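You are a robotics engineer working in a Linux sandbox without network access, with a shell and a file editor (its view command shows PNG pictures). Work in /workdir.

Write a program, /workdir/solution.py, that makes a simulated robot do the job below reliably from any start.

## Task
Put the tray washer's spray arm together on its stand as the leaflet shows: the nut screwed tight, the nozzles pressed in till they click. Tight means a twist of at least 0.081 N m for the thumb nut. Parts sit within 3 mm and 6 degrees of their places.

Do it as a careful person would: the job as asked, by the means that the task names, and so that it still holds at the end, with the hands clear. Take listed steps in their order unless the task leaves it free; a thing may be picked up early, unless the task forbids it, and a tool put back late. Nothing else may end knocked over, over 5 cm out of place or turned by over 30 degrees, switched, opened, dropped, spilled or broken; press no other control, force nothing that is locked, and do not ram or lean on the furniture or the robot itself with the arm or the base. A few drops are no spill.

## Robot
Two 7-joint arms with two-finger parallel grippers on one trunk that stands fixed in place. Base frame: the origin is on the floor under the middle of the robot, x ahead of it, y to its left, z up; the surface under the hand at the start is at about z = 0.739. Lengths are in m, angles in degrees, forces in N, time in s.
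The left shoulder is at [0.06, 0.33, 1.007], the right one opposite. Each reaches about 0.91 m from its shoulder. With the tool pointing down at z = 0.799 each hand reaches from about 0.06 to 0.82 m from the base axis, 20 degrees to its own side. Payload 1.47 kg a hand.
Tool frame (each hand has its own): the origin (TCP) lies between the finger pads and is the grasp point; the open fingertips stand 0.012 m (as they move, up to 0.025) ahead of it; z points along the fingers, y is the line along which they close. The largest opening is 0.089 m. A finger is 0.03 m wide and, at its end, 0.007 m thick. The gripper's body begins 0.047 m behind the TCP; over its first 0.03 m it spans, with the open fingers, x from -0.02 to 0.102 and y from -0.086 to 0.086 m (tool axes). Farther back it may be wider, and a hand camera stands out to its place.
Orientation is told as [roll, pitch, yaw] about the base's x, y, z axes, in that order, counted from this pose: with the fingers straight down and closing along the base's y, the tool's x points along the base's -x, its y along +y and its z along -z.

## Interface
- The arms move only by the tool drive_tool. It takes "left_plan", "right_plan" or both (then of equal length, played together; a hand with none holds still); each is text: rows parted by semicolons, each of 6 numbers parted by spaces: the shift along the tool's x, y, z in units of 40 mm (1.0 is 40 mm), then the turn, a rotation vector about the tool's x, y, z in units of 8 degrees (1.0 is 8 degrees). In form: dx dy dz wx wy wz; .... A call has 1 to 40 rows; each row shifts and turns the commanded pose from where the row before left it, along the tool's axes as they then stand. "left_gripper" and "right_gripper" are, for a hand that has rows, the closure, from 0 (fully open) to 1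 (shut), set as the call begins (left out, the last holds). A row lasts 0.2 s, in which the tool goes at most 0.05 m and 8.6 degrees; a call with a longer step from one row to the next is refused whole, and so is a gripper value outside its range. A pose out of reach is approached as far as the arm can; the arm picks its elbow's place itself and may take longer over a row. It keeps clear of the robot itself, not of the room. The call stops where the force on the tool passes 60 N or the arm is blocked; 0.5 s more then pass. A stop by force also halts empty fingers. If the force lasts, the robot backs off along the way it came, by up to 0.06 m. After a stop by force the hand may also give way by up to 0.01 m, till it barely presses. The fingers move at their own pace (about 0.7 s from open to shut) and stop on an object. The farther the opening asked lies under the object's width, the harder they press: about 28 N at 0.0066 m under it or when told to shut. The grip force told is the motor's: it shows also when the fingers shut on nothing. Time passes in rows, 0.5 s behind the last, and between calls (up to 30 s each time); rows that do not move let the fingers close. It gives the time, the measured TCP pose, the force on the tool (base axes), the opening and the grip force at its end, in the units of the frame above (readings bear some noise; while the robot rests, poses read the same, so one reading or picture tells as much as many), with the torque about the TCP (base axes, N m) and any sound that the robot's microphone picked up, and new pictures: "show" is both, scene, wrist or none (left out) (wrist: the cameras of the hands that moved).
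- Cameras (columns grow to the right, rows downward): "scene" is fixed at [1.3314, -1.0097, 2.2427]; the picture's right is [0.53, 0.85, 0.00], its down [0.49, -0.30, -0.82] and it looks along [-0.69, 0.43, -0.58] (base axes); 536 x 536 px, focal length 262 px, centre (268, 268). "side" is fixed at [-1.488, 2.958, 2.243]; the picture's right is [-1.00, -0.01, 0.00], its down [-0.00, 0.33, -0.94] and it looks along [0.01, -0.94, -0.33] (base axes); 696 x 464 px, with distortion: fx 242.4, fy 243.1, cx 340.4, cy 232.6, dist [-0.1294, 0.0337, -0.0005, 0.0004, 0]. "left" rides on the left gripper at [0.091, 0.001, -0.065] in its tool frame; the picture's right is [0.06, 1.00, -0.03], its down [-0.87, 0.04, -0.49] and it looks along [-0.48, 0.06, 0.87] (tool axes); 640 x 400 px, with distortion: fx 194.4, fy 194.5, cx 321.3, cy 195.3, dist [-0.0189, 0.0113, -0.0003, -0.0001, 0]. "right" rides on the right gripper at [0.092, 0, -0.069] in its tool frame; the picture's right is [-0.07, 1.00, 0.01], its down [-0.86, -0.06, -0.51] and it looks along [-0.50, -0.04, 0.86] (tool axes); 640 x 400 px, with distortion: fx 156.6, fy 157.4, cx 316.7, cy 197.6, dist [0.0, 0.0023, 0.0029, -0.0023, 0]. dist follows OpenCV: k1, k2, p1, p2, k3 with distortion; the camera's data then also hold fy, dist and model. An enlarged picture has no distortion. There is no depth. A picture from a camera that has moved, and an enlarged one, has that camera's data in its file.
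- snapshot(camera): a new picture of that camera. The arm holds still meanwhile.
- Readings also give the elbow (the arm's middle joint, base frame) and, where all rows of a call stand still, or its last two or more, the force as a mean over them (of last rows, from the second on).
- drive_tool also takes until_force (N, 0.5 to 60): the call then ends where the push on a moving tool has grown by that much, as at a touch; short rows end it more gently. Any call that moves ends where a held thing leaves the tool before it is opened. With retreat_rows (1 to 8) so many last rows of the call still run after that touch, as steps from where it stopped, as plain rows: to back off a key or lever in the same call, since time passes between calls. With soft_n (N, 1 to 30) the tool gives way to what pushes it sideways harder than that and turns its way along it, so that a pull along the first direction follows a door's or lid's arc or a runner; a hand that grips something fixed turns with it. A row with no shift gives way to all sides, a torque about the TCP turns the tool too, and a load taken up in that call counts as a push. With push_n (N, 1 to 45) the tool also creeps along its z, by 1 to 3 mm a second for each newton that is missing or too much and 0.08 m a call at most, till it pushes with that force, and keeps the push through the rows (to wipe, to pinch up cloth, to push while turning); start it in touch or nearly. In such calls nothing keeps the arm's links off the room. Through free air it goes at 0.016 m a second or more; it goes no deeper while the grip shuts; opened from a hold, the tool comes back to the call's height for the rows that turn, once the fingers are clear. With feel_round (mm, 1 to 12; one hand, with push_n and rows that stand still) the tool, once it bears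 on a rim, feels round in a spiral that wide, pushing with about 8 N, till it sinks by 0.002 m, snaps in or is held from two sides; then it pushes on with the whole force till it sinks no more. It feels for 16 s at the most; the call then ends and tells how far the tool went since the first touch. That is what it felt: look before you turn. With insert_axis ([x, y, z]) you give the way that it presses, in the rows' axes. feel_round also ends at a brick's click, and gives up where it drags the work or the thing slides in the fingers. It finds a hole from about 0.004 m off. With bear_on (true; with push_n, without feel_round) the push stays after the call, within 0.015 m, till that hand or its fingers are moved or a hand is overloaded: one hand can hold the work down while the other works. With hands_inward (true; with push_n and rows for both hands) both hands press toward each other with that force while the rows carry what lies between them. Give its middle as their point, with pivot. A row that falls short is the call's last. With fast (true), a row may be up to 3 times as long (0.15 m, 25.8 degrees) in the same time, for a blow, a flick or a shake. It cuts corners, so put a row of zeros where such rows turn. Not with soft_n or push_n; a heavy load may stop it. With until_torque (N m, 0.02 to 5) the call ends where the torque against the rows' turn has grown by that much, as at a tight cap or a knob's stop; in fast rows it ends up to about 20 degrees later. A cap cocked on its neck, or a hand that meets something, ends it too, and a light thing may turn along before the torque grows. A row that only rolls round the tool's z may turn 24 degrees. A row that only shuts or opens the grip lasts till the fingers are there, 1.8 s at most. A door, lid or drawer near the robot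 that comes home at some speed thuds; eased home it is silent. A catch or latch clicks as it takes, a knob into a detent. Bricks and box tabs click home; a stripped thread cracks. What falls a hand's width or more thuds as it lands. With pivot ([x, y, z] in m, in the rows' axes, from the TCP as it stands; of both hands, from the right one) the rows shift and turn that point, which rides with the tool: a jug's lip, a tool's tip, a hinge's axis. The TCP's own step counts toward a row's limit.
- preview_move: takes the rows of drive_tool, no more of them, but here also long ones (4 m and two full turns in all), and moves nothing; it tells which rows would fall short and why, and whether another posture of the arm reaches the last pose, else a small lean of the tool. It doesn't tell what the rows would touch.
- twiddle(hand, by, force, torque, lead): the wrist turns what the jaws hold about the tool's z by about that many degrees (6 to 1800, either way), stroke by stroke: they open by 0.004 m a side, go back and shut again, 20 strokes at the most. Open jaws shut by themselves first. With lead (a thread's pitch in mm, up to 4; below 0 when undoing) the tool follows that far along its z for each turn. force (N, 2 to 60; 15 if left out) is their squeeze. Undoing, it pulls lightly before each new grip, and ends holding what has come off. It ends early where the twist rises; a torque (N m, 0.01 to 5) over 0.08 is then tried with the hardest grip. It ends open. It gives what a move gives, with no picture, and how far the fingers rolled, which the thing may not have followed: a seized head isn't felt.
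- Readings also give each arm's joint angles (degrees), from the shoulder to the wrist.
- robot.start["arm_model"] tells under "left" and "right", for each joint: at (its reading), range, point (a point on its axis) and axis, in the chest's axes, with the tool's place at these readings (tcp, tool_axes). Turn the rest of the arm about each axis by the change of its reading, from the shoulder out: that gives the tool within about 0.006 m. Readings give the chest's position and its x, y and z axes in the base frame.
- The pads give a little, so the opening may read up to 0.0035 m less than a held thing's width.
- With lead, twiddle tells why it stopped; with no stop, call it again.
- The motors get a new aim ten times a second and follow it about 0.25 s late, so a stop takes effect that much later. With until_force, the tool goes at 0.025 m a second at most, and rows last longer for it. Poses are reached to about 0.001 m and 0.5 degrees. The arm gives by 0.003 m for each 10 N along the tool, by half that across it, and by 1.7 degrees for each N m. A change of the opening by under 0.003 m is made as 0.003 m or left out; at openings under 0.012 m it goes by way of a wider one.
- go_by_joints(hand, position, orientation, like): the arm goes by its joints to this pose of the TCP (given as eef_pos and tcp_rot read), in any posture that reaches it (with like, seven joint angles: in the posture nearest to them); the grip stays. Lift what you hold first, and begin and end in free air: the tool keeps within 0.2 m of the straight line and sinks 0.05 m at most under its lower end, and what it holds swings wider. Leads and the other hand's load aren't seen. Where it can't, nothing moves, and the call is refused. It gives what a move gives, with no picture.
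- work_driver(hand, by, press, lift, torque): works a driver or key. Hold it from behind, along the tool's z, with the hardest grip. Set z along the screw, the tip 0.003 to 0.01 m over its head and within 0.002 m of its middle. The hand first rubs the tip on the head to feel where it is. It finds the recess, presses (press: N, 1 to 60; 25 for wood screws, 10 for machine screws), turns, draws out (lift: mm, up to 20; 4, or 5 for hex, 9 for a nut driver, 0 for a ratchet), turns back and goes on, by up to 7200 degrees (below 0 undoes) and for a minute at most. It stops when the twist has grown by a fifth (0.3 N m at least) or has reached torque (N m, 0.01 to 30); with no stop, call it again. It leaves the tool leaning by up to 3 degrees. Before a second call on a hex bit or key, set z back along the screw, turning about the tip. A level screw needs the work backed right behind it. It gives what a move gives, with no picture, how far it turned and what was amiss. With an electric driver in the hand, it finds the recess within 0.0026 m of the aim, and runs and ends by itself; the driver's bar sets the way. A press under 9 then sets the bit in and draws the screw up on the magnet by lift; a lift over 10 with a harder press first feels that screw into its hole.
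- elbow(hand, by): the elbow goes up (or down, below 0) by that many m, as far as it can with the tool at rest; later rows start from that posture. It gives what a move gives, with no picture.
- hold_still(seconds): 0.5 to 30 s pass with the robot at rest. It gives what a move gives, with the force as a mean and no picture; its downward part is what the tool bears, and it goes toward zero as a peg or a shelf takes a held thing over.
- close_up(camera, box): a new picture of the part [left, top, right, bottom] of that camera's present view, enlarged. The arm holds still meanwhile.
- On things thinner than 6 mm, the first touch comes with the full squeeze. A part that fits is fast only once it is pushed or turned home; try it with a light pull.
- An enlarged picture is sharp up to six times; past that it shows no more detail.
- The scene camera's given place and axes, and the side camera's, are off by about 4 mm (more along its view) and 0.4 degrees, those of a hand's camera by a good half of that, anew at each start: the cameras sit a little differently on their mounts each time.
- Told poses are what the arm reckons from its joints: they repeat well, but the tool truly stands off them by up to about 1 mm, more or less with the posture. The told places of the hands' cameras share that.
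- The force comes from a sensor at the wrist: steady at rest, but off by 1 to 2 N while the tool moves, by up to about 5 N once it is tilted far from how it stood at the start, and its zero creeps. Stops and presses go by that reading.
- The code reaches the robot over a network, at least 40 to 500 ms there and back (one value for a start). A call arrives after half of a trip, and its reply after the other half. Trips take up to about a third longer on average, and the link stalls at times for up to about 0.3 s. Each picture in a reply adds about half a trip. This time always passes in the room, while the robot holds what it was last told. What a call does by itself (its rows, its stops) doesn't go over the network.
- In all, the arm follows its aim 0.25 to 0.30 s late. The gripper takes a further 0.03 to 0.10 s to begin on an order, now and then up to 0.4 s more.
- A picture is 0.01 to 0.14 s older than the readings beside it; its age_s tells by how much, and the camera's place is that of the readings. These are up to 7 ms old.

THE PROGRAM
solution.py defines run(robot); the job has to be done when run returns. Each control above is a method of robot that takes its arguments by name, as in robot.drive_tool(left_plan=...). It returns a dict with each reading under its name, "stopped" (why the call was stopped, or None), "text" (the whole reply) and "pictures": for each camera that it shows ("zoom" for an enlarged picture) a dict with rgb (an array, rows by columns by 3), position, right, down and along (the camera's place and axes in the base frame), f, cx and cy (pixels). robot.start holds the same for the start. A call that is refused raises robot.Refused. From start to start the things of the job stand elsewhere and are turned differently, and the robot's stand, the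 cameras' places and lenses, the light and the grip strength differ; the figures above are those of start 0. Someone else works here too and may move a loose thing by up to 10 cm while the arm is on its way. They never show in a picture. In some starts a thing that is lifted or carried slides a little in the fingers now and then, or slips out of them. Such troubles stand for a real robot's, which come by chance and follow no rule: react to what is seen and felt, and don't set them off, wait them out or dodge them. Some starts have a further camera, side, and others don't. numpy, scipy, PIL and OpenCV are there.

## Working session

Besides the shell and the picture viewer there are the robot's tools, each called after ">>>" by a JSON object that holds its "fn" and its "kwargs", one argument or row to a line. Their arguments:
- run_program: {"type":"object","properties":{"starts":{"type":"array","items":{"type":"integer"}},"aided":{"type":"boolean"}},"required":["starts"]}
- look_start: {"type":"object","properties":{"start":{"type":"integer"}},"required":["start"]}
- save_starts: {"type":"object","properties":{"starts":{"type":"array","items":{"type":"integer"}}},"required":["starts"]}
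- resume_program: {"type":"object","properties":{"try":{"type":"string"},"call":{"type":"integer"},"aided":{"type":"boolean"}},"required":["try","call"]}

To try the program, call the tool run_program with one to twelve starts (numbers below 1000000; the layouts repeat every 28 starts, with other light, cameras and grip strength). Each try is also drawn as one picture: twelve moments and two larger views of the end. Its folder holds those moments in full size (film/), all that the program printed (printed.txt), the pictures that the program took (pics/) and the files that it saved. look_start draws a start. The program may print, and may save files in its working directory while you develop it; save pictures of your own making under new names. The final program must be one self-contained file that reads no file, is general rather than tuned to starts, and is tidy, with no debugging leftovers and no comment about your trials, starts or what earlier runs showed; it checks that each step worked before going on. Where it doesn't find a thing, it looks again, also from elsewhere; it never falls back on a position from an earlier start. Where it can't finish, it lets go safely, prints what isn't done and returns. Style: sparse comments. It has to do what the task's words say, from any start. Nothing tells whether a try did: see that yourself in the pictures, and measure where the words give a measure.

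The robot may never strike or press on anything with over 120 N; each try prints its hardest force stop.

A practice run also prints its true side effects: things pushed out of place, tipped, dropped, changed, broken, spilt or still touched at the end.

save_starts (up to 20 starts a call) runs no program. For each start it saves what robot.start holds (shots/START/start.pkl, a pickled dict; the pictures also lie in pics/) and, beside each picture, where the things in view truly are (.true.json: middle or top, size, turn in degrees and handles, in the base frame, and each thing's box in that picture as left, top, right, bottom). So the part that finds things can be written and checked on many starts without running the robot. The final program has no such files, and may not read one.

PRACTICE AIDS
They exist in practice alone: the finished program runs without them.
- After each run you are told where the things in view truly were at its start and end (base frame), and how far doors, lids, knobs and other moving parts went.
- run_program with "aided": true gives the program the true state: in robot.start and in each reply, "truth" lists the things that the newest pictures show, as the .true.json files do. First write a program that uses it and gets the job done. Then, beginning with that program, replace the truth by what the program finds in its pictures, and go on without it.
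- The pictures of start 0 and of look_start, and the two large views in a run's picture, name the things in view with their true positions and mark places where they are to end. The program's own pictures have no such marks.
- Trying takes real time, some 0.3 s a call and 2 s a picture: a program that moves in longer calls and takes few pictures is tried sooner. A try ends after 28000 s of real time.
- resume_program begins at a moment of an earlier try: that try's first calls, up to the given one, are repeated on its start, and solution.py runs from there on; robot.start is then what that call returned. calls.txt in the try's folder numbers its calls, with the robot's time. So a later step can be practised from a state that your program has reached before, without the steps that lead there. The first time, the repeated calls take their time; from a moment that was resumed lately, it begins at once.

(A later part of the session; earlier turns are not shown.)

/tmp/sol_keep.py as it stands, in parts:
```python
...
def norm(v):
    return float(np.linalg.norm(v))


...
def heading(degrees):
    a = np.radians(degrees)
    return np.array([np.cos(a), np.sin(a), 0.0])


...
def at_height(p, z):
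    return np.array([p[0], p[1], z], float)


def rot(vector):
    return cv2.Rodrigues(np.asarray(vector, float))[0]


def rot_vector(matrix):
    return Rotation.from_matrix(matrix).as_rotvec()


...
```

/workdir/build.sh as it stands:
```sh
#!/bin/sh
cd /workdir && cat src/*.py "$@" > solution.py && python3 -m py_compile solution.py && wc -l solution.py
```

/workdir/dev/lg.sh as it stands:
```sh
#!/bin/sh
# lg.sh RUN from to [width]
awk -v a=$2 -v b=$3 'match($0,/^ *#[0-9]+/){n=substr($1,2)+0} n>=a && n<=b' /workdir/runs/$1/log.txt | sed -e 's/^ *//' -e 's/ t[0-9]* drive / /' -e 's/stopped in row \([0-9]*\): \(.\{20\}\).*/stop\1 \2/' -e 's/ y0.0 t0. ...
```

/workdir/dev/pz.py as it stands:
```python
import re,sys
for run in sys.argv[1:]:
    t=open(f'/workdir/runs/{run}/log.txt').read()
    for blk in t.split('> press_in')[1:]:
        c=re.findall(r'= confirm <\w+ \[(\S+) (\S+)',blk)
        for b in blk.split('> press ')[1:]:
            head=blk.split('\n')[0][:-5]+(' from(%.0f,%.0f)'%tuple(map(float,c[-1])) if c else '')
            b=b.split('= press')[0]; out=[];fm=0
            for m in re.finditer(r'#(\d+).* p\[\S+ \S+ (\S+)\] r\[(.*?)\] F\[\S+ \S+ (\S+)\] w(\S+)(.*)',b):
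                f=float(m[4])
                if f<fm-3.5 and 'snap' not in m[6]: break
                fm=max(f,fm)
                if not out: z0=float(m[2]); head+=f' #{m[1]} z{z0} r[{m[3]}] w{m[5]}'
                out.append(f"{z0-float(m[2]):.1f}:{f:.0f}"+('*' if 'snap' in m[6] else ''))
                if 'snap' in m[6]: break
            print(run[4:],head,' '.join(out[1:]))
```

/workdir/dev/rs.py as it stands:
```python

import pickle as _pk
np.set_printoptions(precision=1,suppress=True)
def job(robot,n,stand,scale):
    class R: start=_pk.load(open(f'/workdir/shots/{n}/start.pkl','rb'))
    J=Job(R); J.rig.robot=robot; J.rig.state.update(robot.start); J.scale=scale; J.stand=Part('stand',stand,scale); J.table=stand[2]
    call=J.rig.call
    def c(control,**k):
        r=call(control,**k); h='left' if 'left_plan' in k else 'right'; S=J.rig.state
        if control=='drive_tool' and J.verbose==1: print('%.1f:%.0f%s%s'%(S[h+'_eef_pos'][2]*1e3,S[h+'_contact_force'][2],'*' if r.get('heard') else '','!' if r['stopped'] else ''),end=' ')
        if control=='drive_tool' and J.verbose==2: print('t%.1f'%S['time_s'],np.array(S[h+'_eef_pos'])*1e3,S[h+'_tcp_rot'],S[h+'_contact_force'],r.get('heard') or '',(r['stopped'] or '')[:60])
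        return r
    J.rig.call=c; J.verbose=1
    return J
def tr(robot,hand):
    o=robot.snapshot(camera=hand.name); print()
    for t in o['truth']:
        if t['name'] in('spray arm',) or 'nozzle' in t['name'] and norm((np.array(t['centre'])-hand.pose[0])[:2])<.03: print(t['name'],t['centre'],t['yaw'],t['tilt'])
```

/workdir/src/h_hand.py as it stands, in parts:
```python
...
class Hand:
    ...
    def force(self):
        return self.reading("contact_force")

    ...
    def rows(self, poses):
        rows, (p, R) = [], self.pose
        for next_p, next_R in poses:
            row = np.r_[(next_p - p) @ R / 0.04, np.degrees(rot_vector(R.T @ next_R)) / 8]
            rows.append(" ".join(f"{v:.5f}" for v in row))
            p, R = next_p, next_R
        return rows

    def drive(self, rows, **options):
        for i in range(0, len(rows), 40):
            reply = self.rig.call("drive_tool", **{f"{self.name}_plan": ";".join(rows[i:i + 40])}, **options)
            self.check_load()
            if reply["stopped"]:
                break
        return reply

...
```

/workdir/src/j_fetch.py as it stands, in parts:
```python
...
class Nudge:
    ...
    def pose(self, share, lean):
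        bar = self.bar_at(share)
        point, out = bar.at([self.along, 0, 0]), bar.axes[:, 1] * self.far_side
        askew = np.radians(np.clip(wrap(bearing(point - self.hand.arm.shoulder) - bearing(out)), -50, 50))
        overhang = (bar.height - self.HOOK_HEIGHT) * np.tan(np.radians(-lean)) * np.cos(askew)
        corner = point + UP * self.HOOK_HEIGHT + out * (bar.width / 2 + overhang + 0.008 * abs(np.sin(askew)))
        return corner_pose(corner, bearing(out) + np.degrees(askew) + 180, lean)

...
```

>>> {"fn": "run_program", "kwargs": {
  "starts": [44,3,0,27,4,7,8,10,12,14,17,34],
  "aided": true
}}

```text
start 44: the program ran to its end; ended at 810 s after 687 calls; force stops 1, the hardest at 63 N; side effects: none; picture: runs/033_start44/film.png
truly, at the start (base frame, m): spindle stand middle [0.739, 0.03, 0.786], turned -93.0 degrees; yellow bearing ring middle [0.753, 0.309, 0.742], turned -105.0 degrees; black bearing ring middle [0.699, -0.26, 0.742], turned -118.0 degrees; spray arm middle [0.537, 0.162, 0.746], turned -111.0 degrees; red nozzle middle [0.597, -0.266, 0.757], turned -162.0 degrees; blue nozzle middle [0.598, -0.152, 0.757], turned 179.0 degrees; blue nozzle middle [0.621, -0.222, 0.757], turned -14.0 degrees; blue nozzle middle [0.645, -0.178, 0.757], turned 152.0 degrees; blue nozzle middle [0.55, -0.24, 0.757], turned 115.0 degrees; red nozzle middle [0.574, -0.196, 0.757], turned -78.0 degrees; thumb nut middle [0.77, 0.238, 0.744], turned -89.0 degrees; nozzle holder middle [0.597, -0.209, 0.745], turned -119.0 degrees
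truly, at the end (base frame, m): spindle stand middle [0.739, 0.03, 0.786], turned -93.0 degrees; yellow bearing ring middle [0.739, 0.03, 0.785], turned -42.0 degrees; black bearing ring middle [0.739, 0.03, 0.815], turned -54.0 degrees; spray arm middle [0.739, 0.03, 0.8], turned -58.0 degrees; red nozzle middle [0.597, -0.266, 0.757], turned -162.0 degrees; blue nozzle middle [0.764, -0.011, 0.813], turned -102.0 degrees; blue nozzle middle [0.739, 0.248, 0.746], turned 166.0 degrees; blue nozzle middle [0.787, -0.051, 0.818], turned 106.0 degrees; blue nozzle middle [0.713, 0.071, 0.813], turned 76.0 degrees; red nozzle middle [0.574, -0.196, 0.757], turned -78.0 degrees; thumb nut middle [0.739, 0.03, 0.829], turned -130.0 degrees
#339 a blue nozzle did not click
#370 a blue nozzle did not click
#400 a blue nozzle did not click
#431 a blue nozzle did not click
#521 a blue nozzle did not click
#557 a blue nozzle did not click
#580 the left hand does not reach its place
#608 the blue nozzle missed its socket
#650 a blue nozzle did not click
#686 a blue nozzle did not click
Stopped: a blue nozzle did not click. Not done: pressing in a blue nozzle, pressing in a blue nozzle, pressing in a red nozzle, pressing in a red nozzle, trying the nut once more.

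start 3: the program ran to its end; ended at 782 s after 492 calls; force stops 0; side effects: none; picture: runs/033_start3/film.png
truly, at the start (base frame, m): spindle stand middle [0.717, -0.049, 0.788], turned -69.0 degrees; black bearing ring middle [0.705, 0.153, 0.744], turned -84.0 degrees; yellow bearing ring middle [0.71, -0.235, 0.744], turned -61.0 degrees; spray arm middle [0.483, 0.135, 0.748], turned -89.0 degrees; red nozzle middle [0.588, -0.198, 0.759], turned 164.0 degrees; blue nozzle middle [0.557, -0.264, 0.759], turned 73.0 degrees; blue nozzle middle [0.607, -0.244, 0.759], turned 131.0 degrees; blue nozzle middle [0.569, -0.151, 0.759], turned -171.0 degrees; blue nozzle middle [0.519, -0.171, 0.759], turned 24.0 degrees; red nozzle middle [0.538, -0.218, 0.759], turned 72.0 degrees; thumb nut middle [0.684, 0.241, 0.746], turned -61.0 degrees; nozzle holder middle [0.563, -0.208, 0.747], turned -68.0 degrees
truly, at the end (base frame, m): spindle stand middle [0.717, -0.049, 0.788], turned -69.0 degrees; black bearing ring middle [0.717, -0.049, 0.787], turned -85.0 degrees; yellow bearing ring middle [0.717, -0.049, 0.817], turned -2.0 degrees; spray arm middle [0.717, -0.05, 0.802], turned 129.0 degrees; red nozzle middle [0.626, 0.062, 0.815], turned 158.0 degrees; blue nozzle middle [0.747, -0.087, 0.815], turned 114.0 degrees; blue nozzle middle [0.686, -0.012, 0.815], turned 140.0 degrees; blue nozzle middle [0.656, 0.025, 0.815], turned -162.0 degrees; blue nozzle middle [0.778, -0.124, 0.815], turned 65.0 degrees; red nozzle middle [0.808, -0.162, 0.815], turned 114.0 degrees; thumb nut middle [0.717, -0.049, 0.831], turned 51.0 degrees
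#94 the bar does not go down the spindle
#125 the bar does not go down the spindle
The spray arm is assembled.

start 0: the program ran to its end; ended at 74 s after 52 calls; force stops 0; side effects: none; picture: runs/033_start0/film.png
truly, at the start (base frame, m): spindle stand middle [0.709, 0.075, 0.787], turned -90.0 degrees; black bearing ring middle [0.878, 0.375, 0.744], turned -89.0 degrees; yellow bearing ring middle [0.766, 0.298, 0.744], turned -95.0 degrees; spray arm middle [0.523, 0.222, 0.749], turned -81.0 degrees; red nozzle middle [0.557, -0.27, 0.759], turned 68.0 degrees; blue nozzle middle [0.545, -0.172, 0.759], turned 56.0 degrees; blue nozzle middle [0.604, -0.215, 0.759], turned 38.0 degrees; blue nozzle middle [0.598, -0.166, 0.759], turned 164.0 degrees; blue nozzle middle [0.551, -0.221, 0.759], turned -100.0 degrees; red nozzle middle [0.61, -0.263, 0.759], turned -74.0 degrees; thumb nut middle [0.75, -0.086, 0.747], turned -99.0 degrees; nozzle holder middle [0.578, -0.218, 0.748], turned -83.0 degrees
truly, at the end (base frame, m): spindle stand middle [0.709, 0.075, 0.787], turned -90.0 degrees; black bearing ring middle [0.878, 0.375, 0.744], turned -89.0 degrees; yellow bearing ring middle [0.766, 0.298, 0.744], turned -95.0 degrees; spray arm middle [0.523, 0.222, 0.749], turned -81.0 degrees; red nozzle middle [0.557, -0.27, 0.759], turned 68.0 degrees; blue nozzle middle [0.545, -0.172, 0.759], turned 56.0 degrees; blue nozzle middle [0.604, -0.215, 0.759], turned 38.0 degrees; blue nozzle middle [0.598, -0.166, 0.759], turned 164.0 degrees; blue nozzle middle [0.551, -0.221, 0.759], turned -100.0 degrees; red nozzle middle [0.61, -0.263, 0.759], turned -74.0 degrees; thumb nut middle [0.75, -0.086, 0.747], turned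 -99.0 degrees
#40 no hand can take the black ring
#42 no hand can take the black ring
#44 no hand can take the black ring
#46 no hand can take the black ring
#48 no hand can take the black ring
#50 no hand can take the black ring
Stopped: no hand can take the black ring. Not done: putting on the black ring, putting on the bar, putting on the yellow ring, putting on the green nut, screwing the nut tight, pressing in a blue nozzle, pressing in a blue nozzle, pressing in a blue nozzle, pressing in a blue nozzle, pressing in a red nozzle, pressing in a red nozzle, trying the nut once more.

start 27: the program ran to its end; ended at 663 s after 455 calls; force stops 0; side effects: none; picture: runs/033_start27/film.png
truly, at the start (base frame, m): spindle stand middle [0.687, -0.005, 0.797], turned -83.0 degrees; black bearing ring middle [0.792, 0.299, 0.753], turned -119.0 degrees; yellow bearing ring middle [0.731, 0.197, 0.753], turned -126.0 degrees; spray arm middle [0.614, 0.309, 0.758], turned -94.0 degrees; red nozzle middle [0.643, -0.2, 0.768], turned 174.0 degrees; blue nozzle middle [0.552, -0.131, 0.768], turned 171.0 degrees; blue nozzle middle [0.622, -0.154, 0.768], turned -26.0 degrees; blue nozzle middle [0.601, -0.108, 0.768], turned 88.0 degrees; blue nozzle middle [0.573, -0.176, 0.768], turned 64.0 degrees; red nozzle middle [0.594, -0.222, 0.768], turned 170.0 degrees; thumb nut middle [0.76, -0.182, 0.756], turned -109.0 degrees; nozzle holder middle [0.597, -0.165, 0.757], turned -66.0 degrees
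truly, at the end (base frame, m): spindle stand middle [0.687, -0.006, 0.797], turned -83.0 degrees; yellow bearing ring middle [0.687, -0.005, 0.826], turned -87.0 degrees; spray arm middle [0.686, -0.005, 0.812], turned -95.0 degrees; red nozzle middle [0.642, -0.198, 0.768], turned 175.0 degrees; blue nozzle middle [0.682, -0.053, 0.824], turned 136.0 degrees; blue nozzle middle [0.806, -0.101, 0.757], turned 12.0 degrees; blue nozzle middle [0.691, 0.043, 0.824], turned 19.0 degrees; blue nozzle middle [0.678, -0.101, 0.824], turned 43.0 degrees; red nozzle middle [0.593, -0.221, 0.768], turned 171.0 degrees; thumb nut middle [0.687, -0.006, 0.84], turned 79.0 degrees
#371 the blue nozzle has left the fingers
#453 the blue nozzle was not found
Stopped: the blue nozzle was not found. Not done: pressing in a blue nozzle, pressing in a red nozzle, pressing in a red nozzle, trying the nut once more.

start 4: the program ran to its end; ended at 973 s after 665 calls; force stops 0; side effects: none; picture: runs/033_start4/film.png
truly, at the start (base frame, m): spindle stand middle [0.652, 0.0, 0.796], turned 81.0 degrees; yellow bearing ring middle [0.652, -0.304, 0.753], turned 35.0 degrees; black bearing ring middle [0.558, -0.26, 0.753], turned 81.0 degrees; spray arm middle [0.794, -0.283, 0.758], turned 84.0 degrees; red nozzle middle [0.678, 0.218, 0.768], turned 4.0 degrees; blue nozzle middle [0.744, 0.25, 0.768], turned 114.0 degrees; blue nozzle middle [0.693, 0.266, 0.768], turned 19.0 degrees; blue nozzle middle [0.664, 0.171, 0.768], turned 126.0 degrees; blue nozzle middle [0.73, 0.203, 0.768], turned -21.0 degrees; red nozzle middle [0.715, 0.155, 0.768], turned -90.0 degrees; thumb nut middle [0.566, 0.128, 0.755], turned 98.0 degrees; leaflet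 middle [0.405, 0.083, 0.883], turned 84.0 degrees; citric acid box middle [0.345, -0.497, 0.772], turned 119.0 degrees
truly, at the end (base frame, m): spindle stand middle [0.652, 0.0, 0.796], turned 81.0 degrees; yellow bearing ring middle [0.652, -0.001, 0.796], turned 65.0 degrees; black bearing ring middle [0.652, -0.001, 0.826], turned 98.0 degrees; spray arm middle [0.652, -0.001, 0.811], turned 39.0 degrees; red nozzle middle [0.678, 0.218, 0.768], turned 4.0 degrees; blue nozzle middle [0.63, 0.377, 0.757], turned -104.0 degrees; blue nozzle middle [0.512, 0.017, 0.757], turned -39.0 degrees; blue nozzle middle [0.615, -0.03, 0.824], turned -128.0 degrees; blue nozzle middle [0.689, 0.029, 0.823], turned -64.0 degrees; red nozzle middle [0.715, 0.155, 0.768], turned -90.0 degrees; thumb nut middle [0.652, 0.0, 0.839], turned -96.0 degrees; descaling basin middle [0.522, 0.48, 0.79], turned 82.0 degrees; citric acid box middle [0.345, -0.497, 0.772], turned 119.0 degrees
#258 a blue nozzle did not click
#299 the blue nozzle does not stand in its socket
#337 the blue nozzle missed its socket
#364 the blue nozzle missed its socket
#486 no hand can take the blue nozzle
#491 no hand reaches a place to look from
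#537 no hand can take the blue nozzle
#542 no hand reaches a place to look from
#588 no hand can take the blue nozzle
#593 no hand reaches a place to look from
#636 no hand reaches a place to look from
#664 the blue nozzle was not found
Stopped: the blue nozzle was not found. Not done: pressing in a blue nozzle, pressing in a blue nozzle, pressing in a red nozzle, pressing in a red nozzle, trying the nut once more.

start 7: the program ran to its end; ended at 669 s after 531 calls; force stops 1, the hardest at 60 N; side effects: none; picture: runs/033_start7/film.png
truly, at the start (base frame, m): spindle stand middle [0.588, -0.028, 0.783], turned 127.0 degrees; yellow bearing ring middle [0.677, -0.267, 0.739], turned 55.0 degrees; black bearing ring middle [0.604, -0.312, 0.739], turned 82.0 degrees; spray arm middle [0.855, -0.169, 0.744], turned 57.0 degrees; red nozzle middle [0.688, 0.173, 0.754], turned 16.0 degrees; blue nozzle middle [0.658, 0.242, 0.754], turned -135.0 degrees; blue nozzle middle [0.679, 0.288, 0.754], turned -26.0 degrees; blue nozzle middle [0.638, 0.196, 0.754], turned -141.0 degrees; blue nozzle middle [0.708, 0.22, 0.754], turned -120.0 degrees; red nozzle middle [0.729, 0.266, 0.754], turned -62.0 degrees; thumb nut middle [0.55, 0.23, 0.741], turned 102.0 degrees; leaflet middle [0.337, 0.002, 0.863], turned 89.0 degrees; descaling basin middle [0.31, 0.479, 0.778], turned 121.0 degrees; nozzle holder middle [0.683, 0.231, 0.742], turned 66.0 degrees
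truly, at the end (base frame, m): spindle stand middle [0.589, -0.028, 0.783], turned 127.0 degrees; yellow bearing ring middle [0.588, -0.029, 0.783], turned 86.0 degrees; black bearing ring middle [0.589, -0.029, 0.813], turned 112.0 degrees; spray arm middle [0.588, -0.029, 0.798], turned 100.0 degrees; red nozzle middle [0.613, -0.172, 0.811], turned -154.0 degrees; blue nozzle middle [0.597, -0.077, 0.81], turned -92.0 degrees; blue nozzle middle [0.58, 0.019, 0.81], turned -66.0 degrees; blue nozzle middle [0.605, -0.125, 0.81], turned 38.0 degrees; blue nozzle middle [0.572, 0.067, 0.81], turned -83.0 degrees; red nozzle middle [0.563, 0.114, 0.81], turned -126.0 degrees; thumb nut middle [0.589, -0.028, 0.827], turned 123.0 degrees; citric acid box middle [0.363, -0.439, 0.759], turned 79.0 degrees; descaling basin middle [0.31, 0.479, 0.778], turned 121.0 degrees
The spray arm is assembled.

start 8: the program ran to its end; ended at 861 s after 641 calls; force stops 0; side effects: none; picture: runs/033_start8/film.png
truly, at the start (base frame, m): spindle stand middle [0.642, 0.012, 0.798], turned 91.0 degrees; yellow bearing ring middle [0.594, -0.153, 0.753], turned 108.0 degrees; black bearing ring middle [0.627, -0.384, 0.753], turned 75.0 degrees; spray arm middle [0.845, -0.173, 0.757], turned 102.0 degrees; red nozzle middle [0.704, 0.277, 0.768], turned 59.0 degrees; blue nozzle middle [0.75, 0.246, 0.768], turned -37.0 degrees; blue nozzle middle [0.675, 0.235, 0.768], turned -133.0 degrees; blue nozzle middle [0.693, 0.161, 0.768], turned 59.0 degrees; blue nozzle middle [0.647, 0.192, 0.768], turned 57.0 degrees; red nozzle middle [0.721, 0.204, 0.768], turned -19.0 degrees; thumb nut middle [0.599, 0.239, 0.755], turned 65.0 degrees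; leaflet middle [0.417, 0.089, 0.87], turned 79.0 degrees; descaling basin middle [0.41, 0.462, 0.792], turned 134.0 degrees; nozzle holder middle [0.698, 0.219, 0.756], turned 56.0 degrees; citric acid box middle [0.29, -0.413, 0.772], turned 97.0 degrees
truly, at the end (base frame, m): spindle stand middle [0.641, 0.011, 0.798], turned 90.0 degrees; yellow bearing ring middle [0.641, 0.012, 0.797], turned 120.0 degrees; black bearing ring middle [0.641, 0.011, 0.828], turned 98.0 degrees; spray arm middle [0.64, 0.011, 0.813], turned 34.0 degrees; red nozzle middle [0.764, 0.094, 0.825], turned 107.0 degrees; blue nozzle middle [0.723, 0.066, 0.826], turned -69.0 degrees; blue nozzle middle [0.599, -0.016, 0.826], turned -157.0 degrees; blue nozzle middle [0.558, -0.043, 0.826], turned 48.0 degrees; blue nozzle middle [0.682, 0.039, 0.826], turned -30.0 degrees; red nozzle middle [0.517, -0.071, 0.826], turned 29.0 degrees; thumb nut middle [0.641, 0.011, 0.842], turned 161.0 degrees; descaling basin middle [0.41, 0.462, 0.792], turned 134.0 degrees; citric acid box middle [0.29, -0.413, 0.772], turned 97.0 degrees
#584 a red nozzle did not click
The spray arm is assembled.

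start 10: the program ran to its end; ended at 551 s after 407 calls; force stops 0; side effects: none; picture: runs/033_start10/film.png
truly, at the start (base frame, m): spindle stand middle [0.629, -0.024, 0.785], turned 76.0 degrees; yellow bearing ring middle [0.673, -0.18, 0.743], turned 94.0 degrees; black bearing ring middle [0.639, -0.285, 0.743], turned 79.0 degrees; spray arm middle [0.825, -0.151, 0.747], turned 86.0 degrees; red nozzle middle [0.702, 0.174, 0.757], turned -174.0 degrees; blue nozzle middle [0.753, 0.224, 0.757], turned -126.0 degrees; blue nozzle middle [0.701, 0.223, 0.757], turned 92.0 degrees; blue nozzle middle [0.704, 0.126, 0.757], turned 27.0 degrees; blue nozzle middle [0.754, 0.176, 0.757], turned -55.0 degrees; red nozzle middle [0.756, 0.127, 0.757], turned 63.0 degrees; thumb nut middle [0.566, 0.1, 0.745], turned 116.0 degrees; leaflet middle [0.429, -0.118, 0.868], turned 93.0 degrees; descaling basin middle [0.337, 0.392, 0.779], turned 129.0 degrees; citric acid box middle [0.382, -0.435, 0.801], turned 45.0 degrees; nozzle holder middle [0.728, 0.175, 0.746], turned 92.0 degrees
truly, at the end (base frame, m): spindle stand middle [0.626, -0.026, 0.785], turned 77.0 degrees; yellow bearing ring middle [0.626, -0.026, 0.785], turned 110.0 degrees; black bearing ring middle [0.626, -0.026, 0.814], turned 110.0 degrees; spray arm middle [0.626, -0.026, 0.799], turned 92.0 degrees; red nozzle middle [0.63, -0.166, 0.812], turned -98.0 degrees; blue nozzle middle [0.629, -0.12, 0.812], turned -109.0 degrees; blue nozzle middle [0.625, 0.02, 0.812], turned 92.0 degrees; blue nozzle middle [0.628, -0.073, 0.812], turned -61.0 degrees; blue nozzle middle [0.624, 0.067, 0.812], turned -54.0 degrees; red nozzle middle [0.623,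 0.113, 0.812], turned 123.0 degrees; thumb nut middle [0.626, -0.026, 0.827], turned 169.0 degrees; citric acid box middle [0.382, -0.435, 0.801], turned 45.0 degrees; descaling basin middle [0.337, 0.392, 0.779], turned 129.0 degrees
#340 the red nozzle missed its socket
The spray arm is assembled.

start 12: the program ran to its end; ended at 143 s after 102 calls; force stops 0; side effects: none; picture: runs/033_start12/film.png
truly, at the start (base frame, m): spindle stand middle [0.6, -0.02, 0.797], turned 83.0 degrees; yellow bearing ring middle [0.652, -0.132, 0.753], turned 80.0 degrees; black bearing ring middle [0.581, -0.276, 0.753], turned 104.0 degrees; spray arm middle [0.823, -0.132, 0.758], turned 84.0 degrees; red nozzle middle [0.593, 0.263, 0.768], turned -123.0 degrees; blue nozzle middle [0.535, 0.309, 0.768], turned -48.0 degrees; blue nozzle middle [0.53, 0.359, 0.768], turned -85.0 degrees; blue nozzle middle [0.584, 0.364, 0.768], turned -111.0 degrees; blue nozzle middle [0.589, 0.313, 0.768], turned -7.0 degrees; red nozzle middle [0.539, 0.258, 0.768], turned -51.0 degrees; thumb nut middle [0.452, 0.226, 0.755], turned 92.0 degrees; descaling basin middle [0.303, 0.427, 0.791], turned 44.0 degrees; citric acid box middle [0.297, -0.449, 0.79], turned 45.0 degrees; nozzle holder middle [0.562, 0.311, 0.756], turned 95.0 degrees
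truly, at the end (base frame, m): spindle stand middle [0.6, -0.02, 0.797], turned 83.0 degrees; yellow bearing ring middle [0.601, -0.019, 0.797], turned 97.0 degrees; black bearing ring middle [0.581, -0.276, 0.753], turned 104.0 degrees; spray arm middle [0.601, -0.019, 0.812], turned 90.0 degrees; red nozzle middle [0.593, 0.263, 0.768], turned -123.0 degrees; blue nozzle middle [0.535, 0.309, 0.768], turned -48.0 degrees; blue nozzle middle [0.53, 0.359, 0.768], turned -85.0 degrees; blue nozzle middle [0.584, 0.364, 0.768], turned -111.0 degrees; blue nozzle middle [0.589, 0.313, 0.768], turned -7.0 degrees; red nozzle middle [0.539, 0.258, 0.768], turned -51.0 degrees; thumb nut middle [0.452, 0.226, 0.755], turned 92.0 degrees; citric acid box middle [0.297, -0.449, 0.79], turned 45.0 degrees; descaling basin middle [0.303, 0.427, 0.791], turned 44.0 degrees; nozzle holder middle [0.562, 0.311, 0.756], turned 95.0 degrees
#91 no hand can take the black ring
#93 no hand can take the black ring
#95 no hand can take the black ring
#97 no hand can take the black ring
#99 no hand can take the black ring
#101 no hand can take the black ring
Stopped: no hand can take the black ring. Not done: putting on the black ring, putting on the green nut, screwing the nut tight, pressing in a blue nozzle, pressing in a blue nozzle, pressing in a blue nozzle, pressing in a blue nozzle, pressing in a red nozzle, pressing in a red nozzle, trying the nut once more.

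start 14: the program ran to its end; ended at 860 s after 697 calls; force stops 1, the hardest at 82 N; side effects: none; picture: runs/033_start14/film.png
truly, at the start (base frame, m): spindle stand middle [0.619, -0.113, 0.784], turned 93.0 degrees; yellow bearing ring middle [0.496, -0.321, 0.739], turned 87.0 degrees; black bearing ring middle [0.598, -0.401, 0.739], turned 60.0 degrees; spray arm middle [0.881, -0.298, 0.744], turned 99.0 degrees; red nozzle middle [0.702, 0.14, 0.755], turned 0.0 degrees; blue nozzle middle [0.775, 0.123, 0.755], turned 81.0 degrees; blue nozzle middle [0.677, 0.184, 0.755], turned -167.0 degrees; blue nozzle middle [0.728, 0.096, 0.755], turned 55.0 degrees; blue nozzle middle [0.724, 0.211, 0.755], turned -123.0 degrees; red nozzle middle [0.75, 0.167, 0.755], turned 156.0 degrees; thumb nut middle [0.583, 0.003, 0.742], turned 93.0 degrees; leaflet middle [0.392, -0.055, 0.858], turned 99.0 degrees; descaling basin middle [0.35, 0.288, 0.774], turned 41.0 degrees
truly, at the end (base frame, m): spindle stand middle [0.619, -0.113, 0.784], turned 93.0 degrees; yellow bearing ring middle [0.619, -0.113, 0.783], turned 103.0 degrees; black bearing ring middle [0.619, -0.114, 0.813], turned 92.0 degrees; spray arm middle [0.619, -0.114, 0.799], turned 70.0 degrees; red nozzle middle [0.568, -0.251, 0.811], turned 87.0 degrees; blue nozzle middle [0.585, -0.205, 0.811], turned 61.0 degrees; blue nozzle middle [0.602, -0.159, 0.811], turned 156.0 degrees; blue nozzle middle [0.653, -0.022, 0.811], turned 3.0 degrees; blue nozzle middle [0.636, -0.068, 0.811], turned 169.0 degrees; red nozzle middle [0.669, 0.023, 0.811], turned -148.0 degrees; thumb nut middle [0.619, -0.113, 0.828], turned 132.0 degrees; citric acid box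 middle [0.379, -0.62, 0.761], turned 101.0 degrees
#463 the red nozzle missed its socket
#529 a red nozzle did not click
#569 a red nozzle did not click
The spray arm is assembled.

start 17: the program ran to its end; ended at 50 s after 34 calls; force stops 0; side effects: none; picture: runs/033_start17/film.png
truly, at the start (base frame, m): spindle stand middle [0.683, 0.024, 0.792], turned 102.0 degrees; yellow bearing ring middle [0.704, -0.18, 0.749], turned 50.0 degrees; black bearing ring middle [0.65, -0.341, 0.749], turned 78.0 degrees; spray arm middle [0.875, -0.198, 0.754], turned 124.0 degrees; red nozzle middle [0.708, 0.271, 0.764], turned 176.0 degrees; blue nozzle middle [0.745, 0.239, 0.764], turned -17.0 degrees; blue nozzle middle [0.637, 0.264, 0.764], turned 64.0 degrees; blue nozzle middle [0.671, 0.303, 0.764], turned -142.0 degrees; blue nozzle middle [0.673, 0.232, 0.764], turned 69.0 degrees; red nozzle middle [0.71, 0.2, 0.764], turned -121.0 degrees; thumb nut middle [0.599, 0.186, 0.752], turned 78.0 degrees; leaflet middle [0.445, -0.016, 0.875], turned 87.0 degrees; descaling basin middle [0.355, 0.478, 0.788], turned 71.0 degrees
truly, at the end (base frame, m): spindle stand middle [0.683, 0.024, 0.792], turned 102.0 degrees; yellow bearing ring middle [0.704, -0.18, 0.749], turned 50.0 degrees; black bearing ring middle [0.65, -0.341, 0.749], turned 78.0 degrees; spray arm middle [0.875, -0.198, 0.754], turned 124.0 degrees; red nozzle middle [0.708, 0.271, 0.764], turned 176.0 degrees; blue nozzle middle [0.745, 0.239, 0.764], turned -17.0 degrees; blue nozzle middle [0.637, 0.264, 0.764], turned 64.0 degrees; blue nozzle middle [0.671, 0.303, 0.764], turned -142.0 degrees; blue nozzle middle [0.673, 0.232, 0.764], turned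 69.0 degrees; red nozzle middle [0.71, 0.2, 0.764], turned -121.0 degrees; thumb nut middle [0.599, 0.186, 0.752], turned 78.0 degrees; citric acid box middle [0.484, -0.547, 0.789], turned 48.0 degrees; descaling basin middle [0.355, 0.478, 0.788], turned 71.0 degrees
#33 no hand reaches a place to look from
Stopped: no hand reaches a place to look from. Not done: the whole assembly.

start 34: the program ran to its end; ended at 904 s after 739 calls; force stops 0; side effects: none; picture: runs/033_start34/film.png
truly, at the start (base frame, m): spindle stand middle [0.572, -0.069, 0.792], turned 88.0 degrees; yellow bearing ring middle [0.609, -0.175, 0.748], turned -24.0 degrees; black bearing ring middle [0.501, -0.302, 0.748], turned 75.0 degrees; spray arm middle [0.874, -0.127, 0.753], turned 103.0 degrees; red nozzle middle [0.609, 0.128, 0.763], turned 88.0 degrees; blue nozzle middle [0.665, 0.177, 0.763], turned 137.0 degrees; blue nozzle middle [0.662, 0.076, 0.763], turned 37.0 degrees; blue nozzle middle [0.607, 0.078, 0.763], turned 133.0 degrees; blue nozzle middle [0.663, 0.126, 0.763], turned -50.0 degrees; red nozzle middle [0.611, 0.179, 0.763], turned -137.0 degrees; thumb nut middle [0.503, 0.205, 0.75], turned 99.0 degrees; leaflet middle [0.386, -0.068, 0.872], turned 100.0 degrees; descaling basin middle [0.369, 0.421, 0.784], turned 131.0 degrees; nozzle holder middle [0.636, 0.127, 0.751], turned 88.0 degrees
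truly, at the end (base frame, m): spindle stand middle [0.573, -0.069, 0.792], turned 88.0 degrees; black bearing ring middle [0.573, -0.069, 0.822], turned 122.0 degrees; spray arm middle [0.573, -0.069, 0.807], turned 115.0 degrees; red nozzle middle [0.634, -0.202, 0.819], turned 113.0 degrees; blue nozzle middle [0.594, -0.113, 0.819], turned 163.0 degrees; blue nozzle middle [0.614, -0.157, 0.82], turned 77.0 degrees; blue nozzle middle [0.553, -0.025, 0.819], turned -176.0 degrees; blue nozzle middle [0.532, 0.019, 0.82], turned -101.0 degrees; red nozzle middle [0.512, 0.062, 0.825], turned -82.0 degrees; thumb nut middle [0.573, -0.069, 0.836], turned 144.0 degrees; descaling basin middle [0.369, 0.421, 0.784], turned 131.0 degrees; citric acid box middle [0.314, -0.521, 0.768], turned 80.0 degrees
#524 a red nozzle did not click
#567 a red nozzle did not click
#607 a red nozzle did not click
#648 a red nozzle did not click
#692 a red nozzle did not click
#737 a red nozzle did not click
Stopped: a red nozzle did not click. Not done: pressing in a red nozzle, trying the nut once more.
```

```bash
cd /workdir; python3 dev/pz.py 033_start34 033_start44 | sed -e 's/start//' -e 's/ \([0-9.]*:[0-9]* \)\{3\}/ /' | cut -c1-200
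```

```text
34  blue -47.7  from(664,175) #226 z852.2 r[-0 0 110] w18.0 3.4:10 3.7:14 3.9:15 4.7:20 4.9:21
34  blue -47.7  from(664,175) #249 z860.6 r[0 0 -160] w0.0 0.9:15 1.1:18 1.3:21 2.1:25 2.4:28 6.5:23*
34  blue 47.7  from(608,79) #285 z852.1 r[0 -0 -72] w18.0 3.9:12 4.0:14 4.4:18 4.9:23
34  blue 47.7  from(608,79) #305 z860.9 r[-0 0 -72] w0.0 0.9:15 1.1:18 1.3:22 1.8:25 2.1:27 6.8:22*
34  blue -95.4  from(662,77) #339 z849.8 r[0 10 -65] w18.4 3.7:12 4.3:14 5.0:17 6.6:18 8.8:20*
34  blue 95.4  from(663,125) #372 z848.9 r[0 -1 114] w18.4 3.7:12 4.4:14 5.3:18 6.5:19 8.9:21*
34  red -143  from(609,130) #408 z848.0 r[0 10 -66] w18.4 4.2:11 4.8:15 5.4:17 6.5:20 6.9:23
34  red -143  from(609,130) #434 z854.5 r[0 -0 -66] w0.0 2.3:12 2.8:16 3.2:18 3.9:22 4.4:24 4.9:27 8.6:22*
34  red 143  from(610,178) #476 z846.2 r[0 -0 -82] w18.4 5.2:12 5.9:15 6.6:18 7.6:22
34  red 143  from(610,178) #502 z855.8 r[-0 0 -82] w0.0 2.9:14 3.4:17 4.0:20 4.5:23 5.3:27 5.8:30 6.6:28 6.8:30
34  red 143 #543 z855.8 r[0 0 144] w0.0 2.7:14 3.2:18 4.1:22 4.8:24 5.3:28 5.8:32 6.4:35 6.6:35 6.8:35
34  red 143 #585 z855.4 r[0 -0 -172] w0.0 2.6:14 3.3:18 3.8:20 4.2:24 5.0:27 5.5:31 6.0:31 6.0:30
34  red 143 #626 z855.6 r[-0 0 99] w0.0 2.9:14 3.4:17 4.1:21 4.6:24 5.2:27 5.9:31 6.6:29 6.6:29
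34  red 143 #668 z857.0 r[-0 -0 -125] w0.0 3.6:12 4.1:16 4.9:19 5.3:22 6.1:26 6.7:29 7.1:32 7.4:31 7.5:32
34  red 143 #713 z856.3 r[-0 0 10] w0.0 3.2:14 3.9:17 4.4:21 4.7:23 5.6:27 6.0:30 6.7:35 6.7:34 6.8:34
44  blue -47.7  from(598,-152) #232 z845.8 r[0 20 150] w17.6 2.1:10 2.6:12 4.5:13 4.6:15 4.9:18 6.1:19 8.0:20
44  blue -47.7  from(598,-152) #257 z858.1 r[0 20 -150] w0.0 0.8:11 1.0:14 1.1:16 1.4:18 1.6:20 2.7:20 7.3:16*
44  blue 47.7  from(549,-240) #295 z846.6 r[0 10 117] w18.0 2.3:11 2.8:14 5.0:14 5.2:17 5.5:19 9.6:18 10.6:20
44  blue 47.7  from(549,-240) #319 z855.3 r[0 10 118] w0.0 0.5:13 0.6:15 1.0:18 1.2:21 1.6:23 2.1:22 2.3:23 2.5:23
44  blue 47.7 #351 z855.6 r[0 10 164] w0.0 0.9:12 1.0:15 1.2:18 1.5:20 1.8:22 2.9:21 3.1:21 3.2:21
44  blue 47.7 #382 z853.4 r[0 0 -132] w0.0 0.7:12 0.9:16 1.5:20 1.7:22 1.8:24 2.6:22 3.0:24
44  blue 47.7 #412 z853.2 r[-0 0 61] w0.0 1.0:13 1.2:15 1.5:18 1.7:22 1.9:24 2.6:24 2.8:24 2.9:23
44  blue 47.7 #443 z853.1 r[0 0 -88] w0.0 0.6:14 0.7:16 1.2:19 1.5:22 2.0:24 2.5:24 5.9:3*
44  blue -95.4  from(645,-178) #474 z843.8 r[0 20 -148] w17.6 2.3:10 2.8:12 4.8:13 5.2:16 5.3:17 6.5:19 9.0:20 10.1:20 10.0:18
44  blue -95.4  from(645,-178) #500 z855.0 r[0 20 -163] w0.0 1.6:11 2.0:13 2.5:16 2.9:18 3.3:20 3.8:22 4.5:21 4.6:21 4.7:22
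44  blue -95.4 #536 z856.1 r[0 30 -115] w0.0 1.9:11 2.1:13 2.4:16 2.7:17 3.1:20 3.5:21 4.9:20 5.3:20 5.8:20
44  blue -95.4 #592 z851.5 r[0 30 152] w18.0 1.4:10 1.6:12 1.8:14 2.6:16 2.9:17 3.6:19 3.6:16
44  blue -95.4 #629 z855.3 r[-0 20 -165] w0.0 1.8:10 2.0:13 2.3:15 2.5:17 2.9:20 3.2:22 3.9:22 4.2:21 4.3:21
44  blue -95.4 #665 z855.9 r[-0 30 148] w0.0 1.8:11 2.1:14 2.5:16 3.0:18 3.5:20 3.9:23 4.5:23 4.6:22 4.8:23
```

```bash
cd /workdir && dev/lg.sh 033_start34 496 514 100; cat > dev/e1.py <<'EOF'
def run(robot):
    J=job(robot,34,[.573,-.069,.742],1.024); h=J.hands[0]; J.verbose=0
    start,R=h.pose
    for F in (24,28,32,36,40,44):
        while h.force[2]<F-1.5 and not J.rig.clicks:
            p,r=h.pose; h.drive(h.rows([(at_height(start,p[2]-.0025),R)]))
        print('F',h.force,'%.1f'%(h.pose[0][2]*1e3),end=' ')
        for rad in (.002,.004):
            if J.rig.clicks: break
            p,r=h.pose
            h.drive(h.rows([(p+heading(a)*rad,r) for a in range(0,361,45)]+[(p,r)]))
            print(rad,h.force,(h.pose[0]-start)*1e3,end=' ')
        print(J.rig.clicks)
        if J.rig.clicks: break
    tr(robot,h)
EOF
./build.sh dev/rs.py dev/e1.py
```

```text
#496 t632 go_by r  p[619.7 -180.6 885.9] r[-0 -0 -157] F[-0.6 -0.5 0.2] w0.0 T-0.01 
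#497 r  p[619.6 -182.3 872.1] r[-0 0 -157] F[0 -0.6 0.2] w0.0 T-0.01 
#498 r  p[619 -181 869.6] r[0 0 -156] F[-0.5 -0.6 0.4] w0.0 T0.0 
#499 r  p[620.2 -181.8 870.9] r[-0 0 -157] F[0 -0.6 0.2] w0.0 T-0.01 
#500 r until_force=4 p[619 -181.5 846.5] r[-0 0 -157] F[0.1 -0.5 0.3] w0.0 T0.0 
#501 l  p[513.7 63.8 871] r[-0 0 -82] F[0 0 -0.7] w0.0 T0.02 
> press left [0.514 0.0637 0.8372] 52
#502 l until_force=5 p[514.4 63.2 855.8] r[-0 0 -82] F[-0.4 0 0.5] w0.0 T0.0 stop8 the force on the 
#503 l  p[513.9 63.5 854.7] r[0 -0 -81] F[-0.2 0.9 3.4] w0.0 T0.02 
#504 l  p[514.3 63.3 854.2] r[-0 0 -81] F[-0.9 0.7 6.9] w0.0 T0.0 
#505 l  p[515.1 63 853.4] r[-0 0 -81] F[-1.6 1.5 10.3] w0.0 T0.0 
#506 l  p[515.1 62.7 852.9] r[-0 -0 -82] F[-1 1.4 13.5] w0.0 T0.03 
#507 l  p[514.7 62.2 852.4] r[-0 0 -82] F[-1.7 2.8 16.6] w0.0 T0.02 
#508 l  p[515.2 62.4 851.8] r[0 0 -82] F[-1.1 2.5 19.9] w0.0 T0.03 
#509 l  p[515.6 62.4 851.3] r[-0 -0 -81] F[-1 3.5 22.6] w0.0 T0.04 
#510 l  p[515.5 62.1 850.5] r[-0 0 -81] F[-0.9 3.5 26.8] w0.0 T0.02 
#511 l  p[515.4 61.9 850] r[-0 0 -82] F[-0.3 4.5 30] w0.0 T0.04 
#512 l  p[515.1 61.7 849.2] r[-0 0 -81] F[-0.3 3 28.2] w0.0 T0.01 
#513 l  p[514.2 61.9 849] r[-1 0 -82] F[-2.3 4.8 30.1] w0.0 T0.03 
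#514 l  p[513.6 61.7 849.4] r[-0 -0 -82] F[0.8 1.1 23.4] w0.0 T0.04 
1866 solution.py
```

>>> {"fn": "resume_program", "kwargs": {
  "try": "033_start34",
  "call": 502,
  "aided": true
}}

```text
start 34: the program ran to its end; ended at 656 s after 15 calls; force stops 0; side effects: wj arm is still touched; wj nozzle5 is still touched; picture: runs/034_start34/film.png
truly, at the start (base frame, m): spindle stand middle [0.572, -0.069, 0.792], turned 88.0 degrees; yellow bearing ring middle [0.609, -0.175, 0.748], turned -24.0 degrees; black bearing ring middle [0.501, -0.302, 0.748], turned 75.0 degrees; spray arm middle [0.874, -0.127, 0.753], turned 103.0 degrees; red nozzle middle [0.609, 0.128, 0.763], turned 88.0 degrees; blue nozzle middle [0.665, 0.177, 0.763], turned 137.0 degrees; blue nozzle middle [0.662, 0.076, 0.763], turned 37.0 degrees; blue nozzle middle [0.607, 0.078, 0.763], turned 133.0 degrees; blue nozzle middle [0.663, 0.126, 0.763], turned -50.0 degrees; red nozzle middle [0.611, 0.179, 0.763], turned -137.0 degrees; thumb nut middle [0.503, 0.205, 0.75], turned 99.0 degrees; leaflet middle [0.386, -0.068, 0.872], turned 100.0 degrees; descaling basin middle [0.369, 0.421, 0.784], turned 131.0 degrees; nozzle holder middle [0.636, 0.127, 0.751], turned 88.0 degrees
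truly, at the end (base frame, m): spindle stand middle [0.573, -0.069, 0.792], turned 88.0 degrees; yellow bearing ring middle [0.573, -0.069, 0.792], turned -8.0 degrees; black bearing ring middle [0.572, -0.068, 0.822], turned 121.0 degrees; spray arm middle [0.572, -0.069, 0.807], turned 114.0 degrees; red nozzle middle [0.63, -0.201, 0.831], turned 112.0 degrees; blue nozzle middle [0.591, -0.112, 0.824], turned 162.0 degrees; blue nozzle middle [0.611, -0.156, 0.828], turned 76.0 degrees; blue nozzle middle [0.553, -0.023, 0.816], turned -177.0 degrees; blue nozzle middle [0.533, 0.021, 0.813], turned -102.0 degrees; red nozzle middle [0.514, 0.065, 0.808], turned -84.0 degrees; thumb nut middle [0.573, -0.069, 0.836], turned 144.0 degrees; nozzle holder middle [0.636, 0.127, 0.751], turned 88.0 degrees; leaflet middle [0.386, -0.068, 0.872], turned 100.0 degrees; descaling basin middle [0.369, 0.421, 0.784], turned 131.0 degrees
F [-0.3  1.3 23.8] 850.6 0.002 [ 0.2  0.7 22.8] [ 1.3 -0.4 -5.7] 0.004 [ 0.9 -0.5 22.6] [ 1.2 -0.3 -6. ] 0
F [ 0.4  0.2 28.9] 849.1 0.002 [-1.4 -0.4 28.3] [-0.3  0.  -8.4] 1

spray arm [0.572, -0.069, 0.807] 114.0 5
red nozzle [0.514, 0.065, 0.808] -84.0 2
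```

```bash
cd /workdir; dev/lg.sh 033_start44 317 331 100; cat > dev/e1.py <<'EOF'
def run(robot):
    J=job(robot,44,[.739,.03,.737],1.024); J.verbose=0
    h=min(J.hands,key=lambda h:h.pose[0][2])
    start,R=h.pose; bend=np.zeros(6)
    while norm(bend[:3])<.022:
        p,r=h.pose; goal=at_height(start,p[2]-.003); h.drive(h.rows([(goal,R)])); bend+=np.r_[goal-h.pose[0],rot_vector(R@h.pose[1].T)]
    J.verbose=2; give=bend/(h.force[2]-2); print(h.force,bend*1e3)
    for F in (28,34,40,46,52):
        p,r=h.pose; m=give*(F-h.force[2]); print(F,end=' ')
        h.drive(h.rows([(p+m[:3]+heading(a)*.0025,rot(m[3:])@r) for a in range(0,361,60)]+[(p,r)]))
        if J.rig.clicks: break
    tr(robot,h)
EOF
./build.sh dev/rs.py dev/e1.py
```

```text
#317 l gripper=1 p[721.8 64.5 891.1] r[-0 10 118] F[-0.5 0.3 -0.3] w0.0 T0.01 
#318 l  p[720.5 63.3 864.2] r[0 10 118] F[-0.4 0.2 -0.4] w0.0 T0.02 
> press left [0.7161 0.0723 0.8283] 52
#319 l until_force=5 p[721 63.5 855.3] r[0 10 118] F[-0.3 0.2 1.4] w0.0 T0.01 stop6 the force on the
#320 l  p[720.7 63.2 855.1] r[0 10 118] F[0.1 0.7 3.3] w0.0 T0.02 
#321 l  p[721.1 63.3 854.9] r[-0 10 118] F[-1 1.8 7.1] w0.0 T0.01 
#322 l  p[721.6 63.4 855] r[1 10 118] F[-2.5 2.3 10.1] w0.0 T0.01 
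#323 l  p[721.1 63.3 854.8] r[-0 10 118] F[-0.9 2.1 12.7] w0.0 T0.03 
#324 l  p[721.1 63.2 854.7] r[0 10 118] F[-2.1 2.8 15.3] w0.0 T0.0 
#325 l  p[720.7 62.9 854.3] r[0 10 118] F[-1.3 1.9 17.7] w0.0 T0.02 
#326 l  p[721.1 63.1 854.1] r[0 10 118] F[-2.1 2.6 21.1] w0.0 T-0.02 
#327 l  p[721.4 62.8 853.7] r[0 10 118] F[-2 2.9 23.3] w0.0 T0.0 
#328 l  p[721.4 62.2 853.2] r[1 10 118] F[0 1.2 22.1] w0.0 T0.03 
#329 l  p[721.2 61.8 853] r[0 10 118] F[-3 2.4 23.1] w0.0 T-0.03 
#330 l  p[720.9 61.7 852.8] r[0 10 118] F[-2.7 1.8 22.9] w0.0 T0.0 
#331 l  p[721 61.7 852.9] r[1 10 118] F[-0.1 0.8 17.7] w0.0 T0.03 
1863 solution.py
```

>>> {"fn": "resume_program", "kwargs": {
  "try": "033_start44",
  "call": 319,
  "aided": true
}}

```text
start 44: the program ran to its end; ended at 438 s after 11 calls; force stops 0; side effects: wj nozzle4 is still touched; picture: runs/035_start44/film.png
truly, at the start (base frame, m): spindle stand middle [0.739, 0.03, 0.786], turned -93.0 degrees; yellow bearing ring middle [0.753, 0.309, 0.742], turned -105.0 degrees; black bearing ring middle [0.699, -0.26, 0.742], turned -118.0 degrees; spray arm middle [0.537, 0.162, 0.746], turned -111.0 degrees; red nozzle middle [0.597, -0.266, 0.757], turned -162.0 degrees; blue nozzle middle [0.598, -0.152, 0.757], turned 179.0 degrees; blue nozzle middle [0.621, -0.222, 0.757], turned -14.0 degrees; blue nozzle middle [0.645, -0.178, 0.757], turned 152.0 degrees; blue nozzle middle [0.55, -0.24, 0.757], turned 115.0 degrees; red nozzle middle [0.574, -0.196, 0.757], turned -78.0 degrees; thumb nut middle [0.77, 0.238, 0.744], turned -89.0 degrees; nozzle holder middle [0.597, -0.209, 0.745], turned -119.0 degrees
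truly, at the end (base frame, m): spindle stand middle [0.739, 0.03, 0.786], turned -93.0 degrees; yellow bearing ring middle [0.739, 0.029, 0.785], turned -45.0 degrees; black bearing ring middle [0.739, 0.03, 0.816], turned -56.0 degrees; spray arm middle [0.739, 0.03, 0.801], turned -60.0 degrees; red nozzle middle [0.597, -0.266, 0.757], turned -162.0 degrees; blue nozzle middle [0.763, -0.011, 0.816], turned -104.0 degrees; blue nozzle middle [0.621, -0.222, 0.757], turned -14.0 degrees; blue nozzle middle [0.645, -0.178, 0.757], turned 152.0 degrees; blue nozzle middle [0.715, 0.072, 0.81], turned 75.0 degrees; red nozzle middle [0.574, -0.196, 0.757], turned -78.0 degrees; thumb nut middle [0.739, 0.03, 0.829], turned -130.0 degrees; leaflet middle [1.009, 0.018, 0.86], turned -100.0 degrees; nozzle holder middle [0.597, -0.209, 0.745], turned -119.0 degrees
[ 0.   1.5 28.1] [ -6.1   1.4 -22.1   5.1  27.9  -2.3]
28 t435.8 [721.6  62.8 852.4] [0.1, 10.4, 117.8] [-1.7, 2.8, 27.5]  
34 t438.0 [719.7  65.5 848.2] [0.6, 9.6, 117.8] [-3.8, 5.5, 24.7] snap 

spray arm [0.739, 0.03, 0.801] -60.0 4
blue nozzle [0.715, 0.072, 0.81] 75.0 2
```

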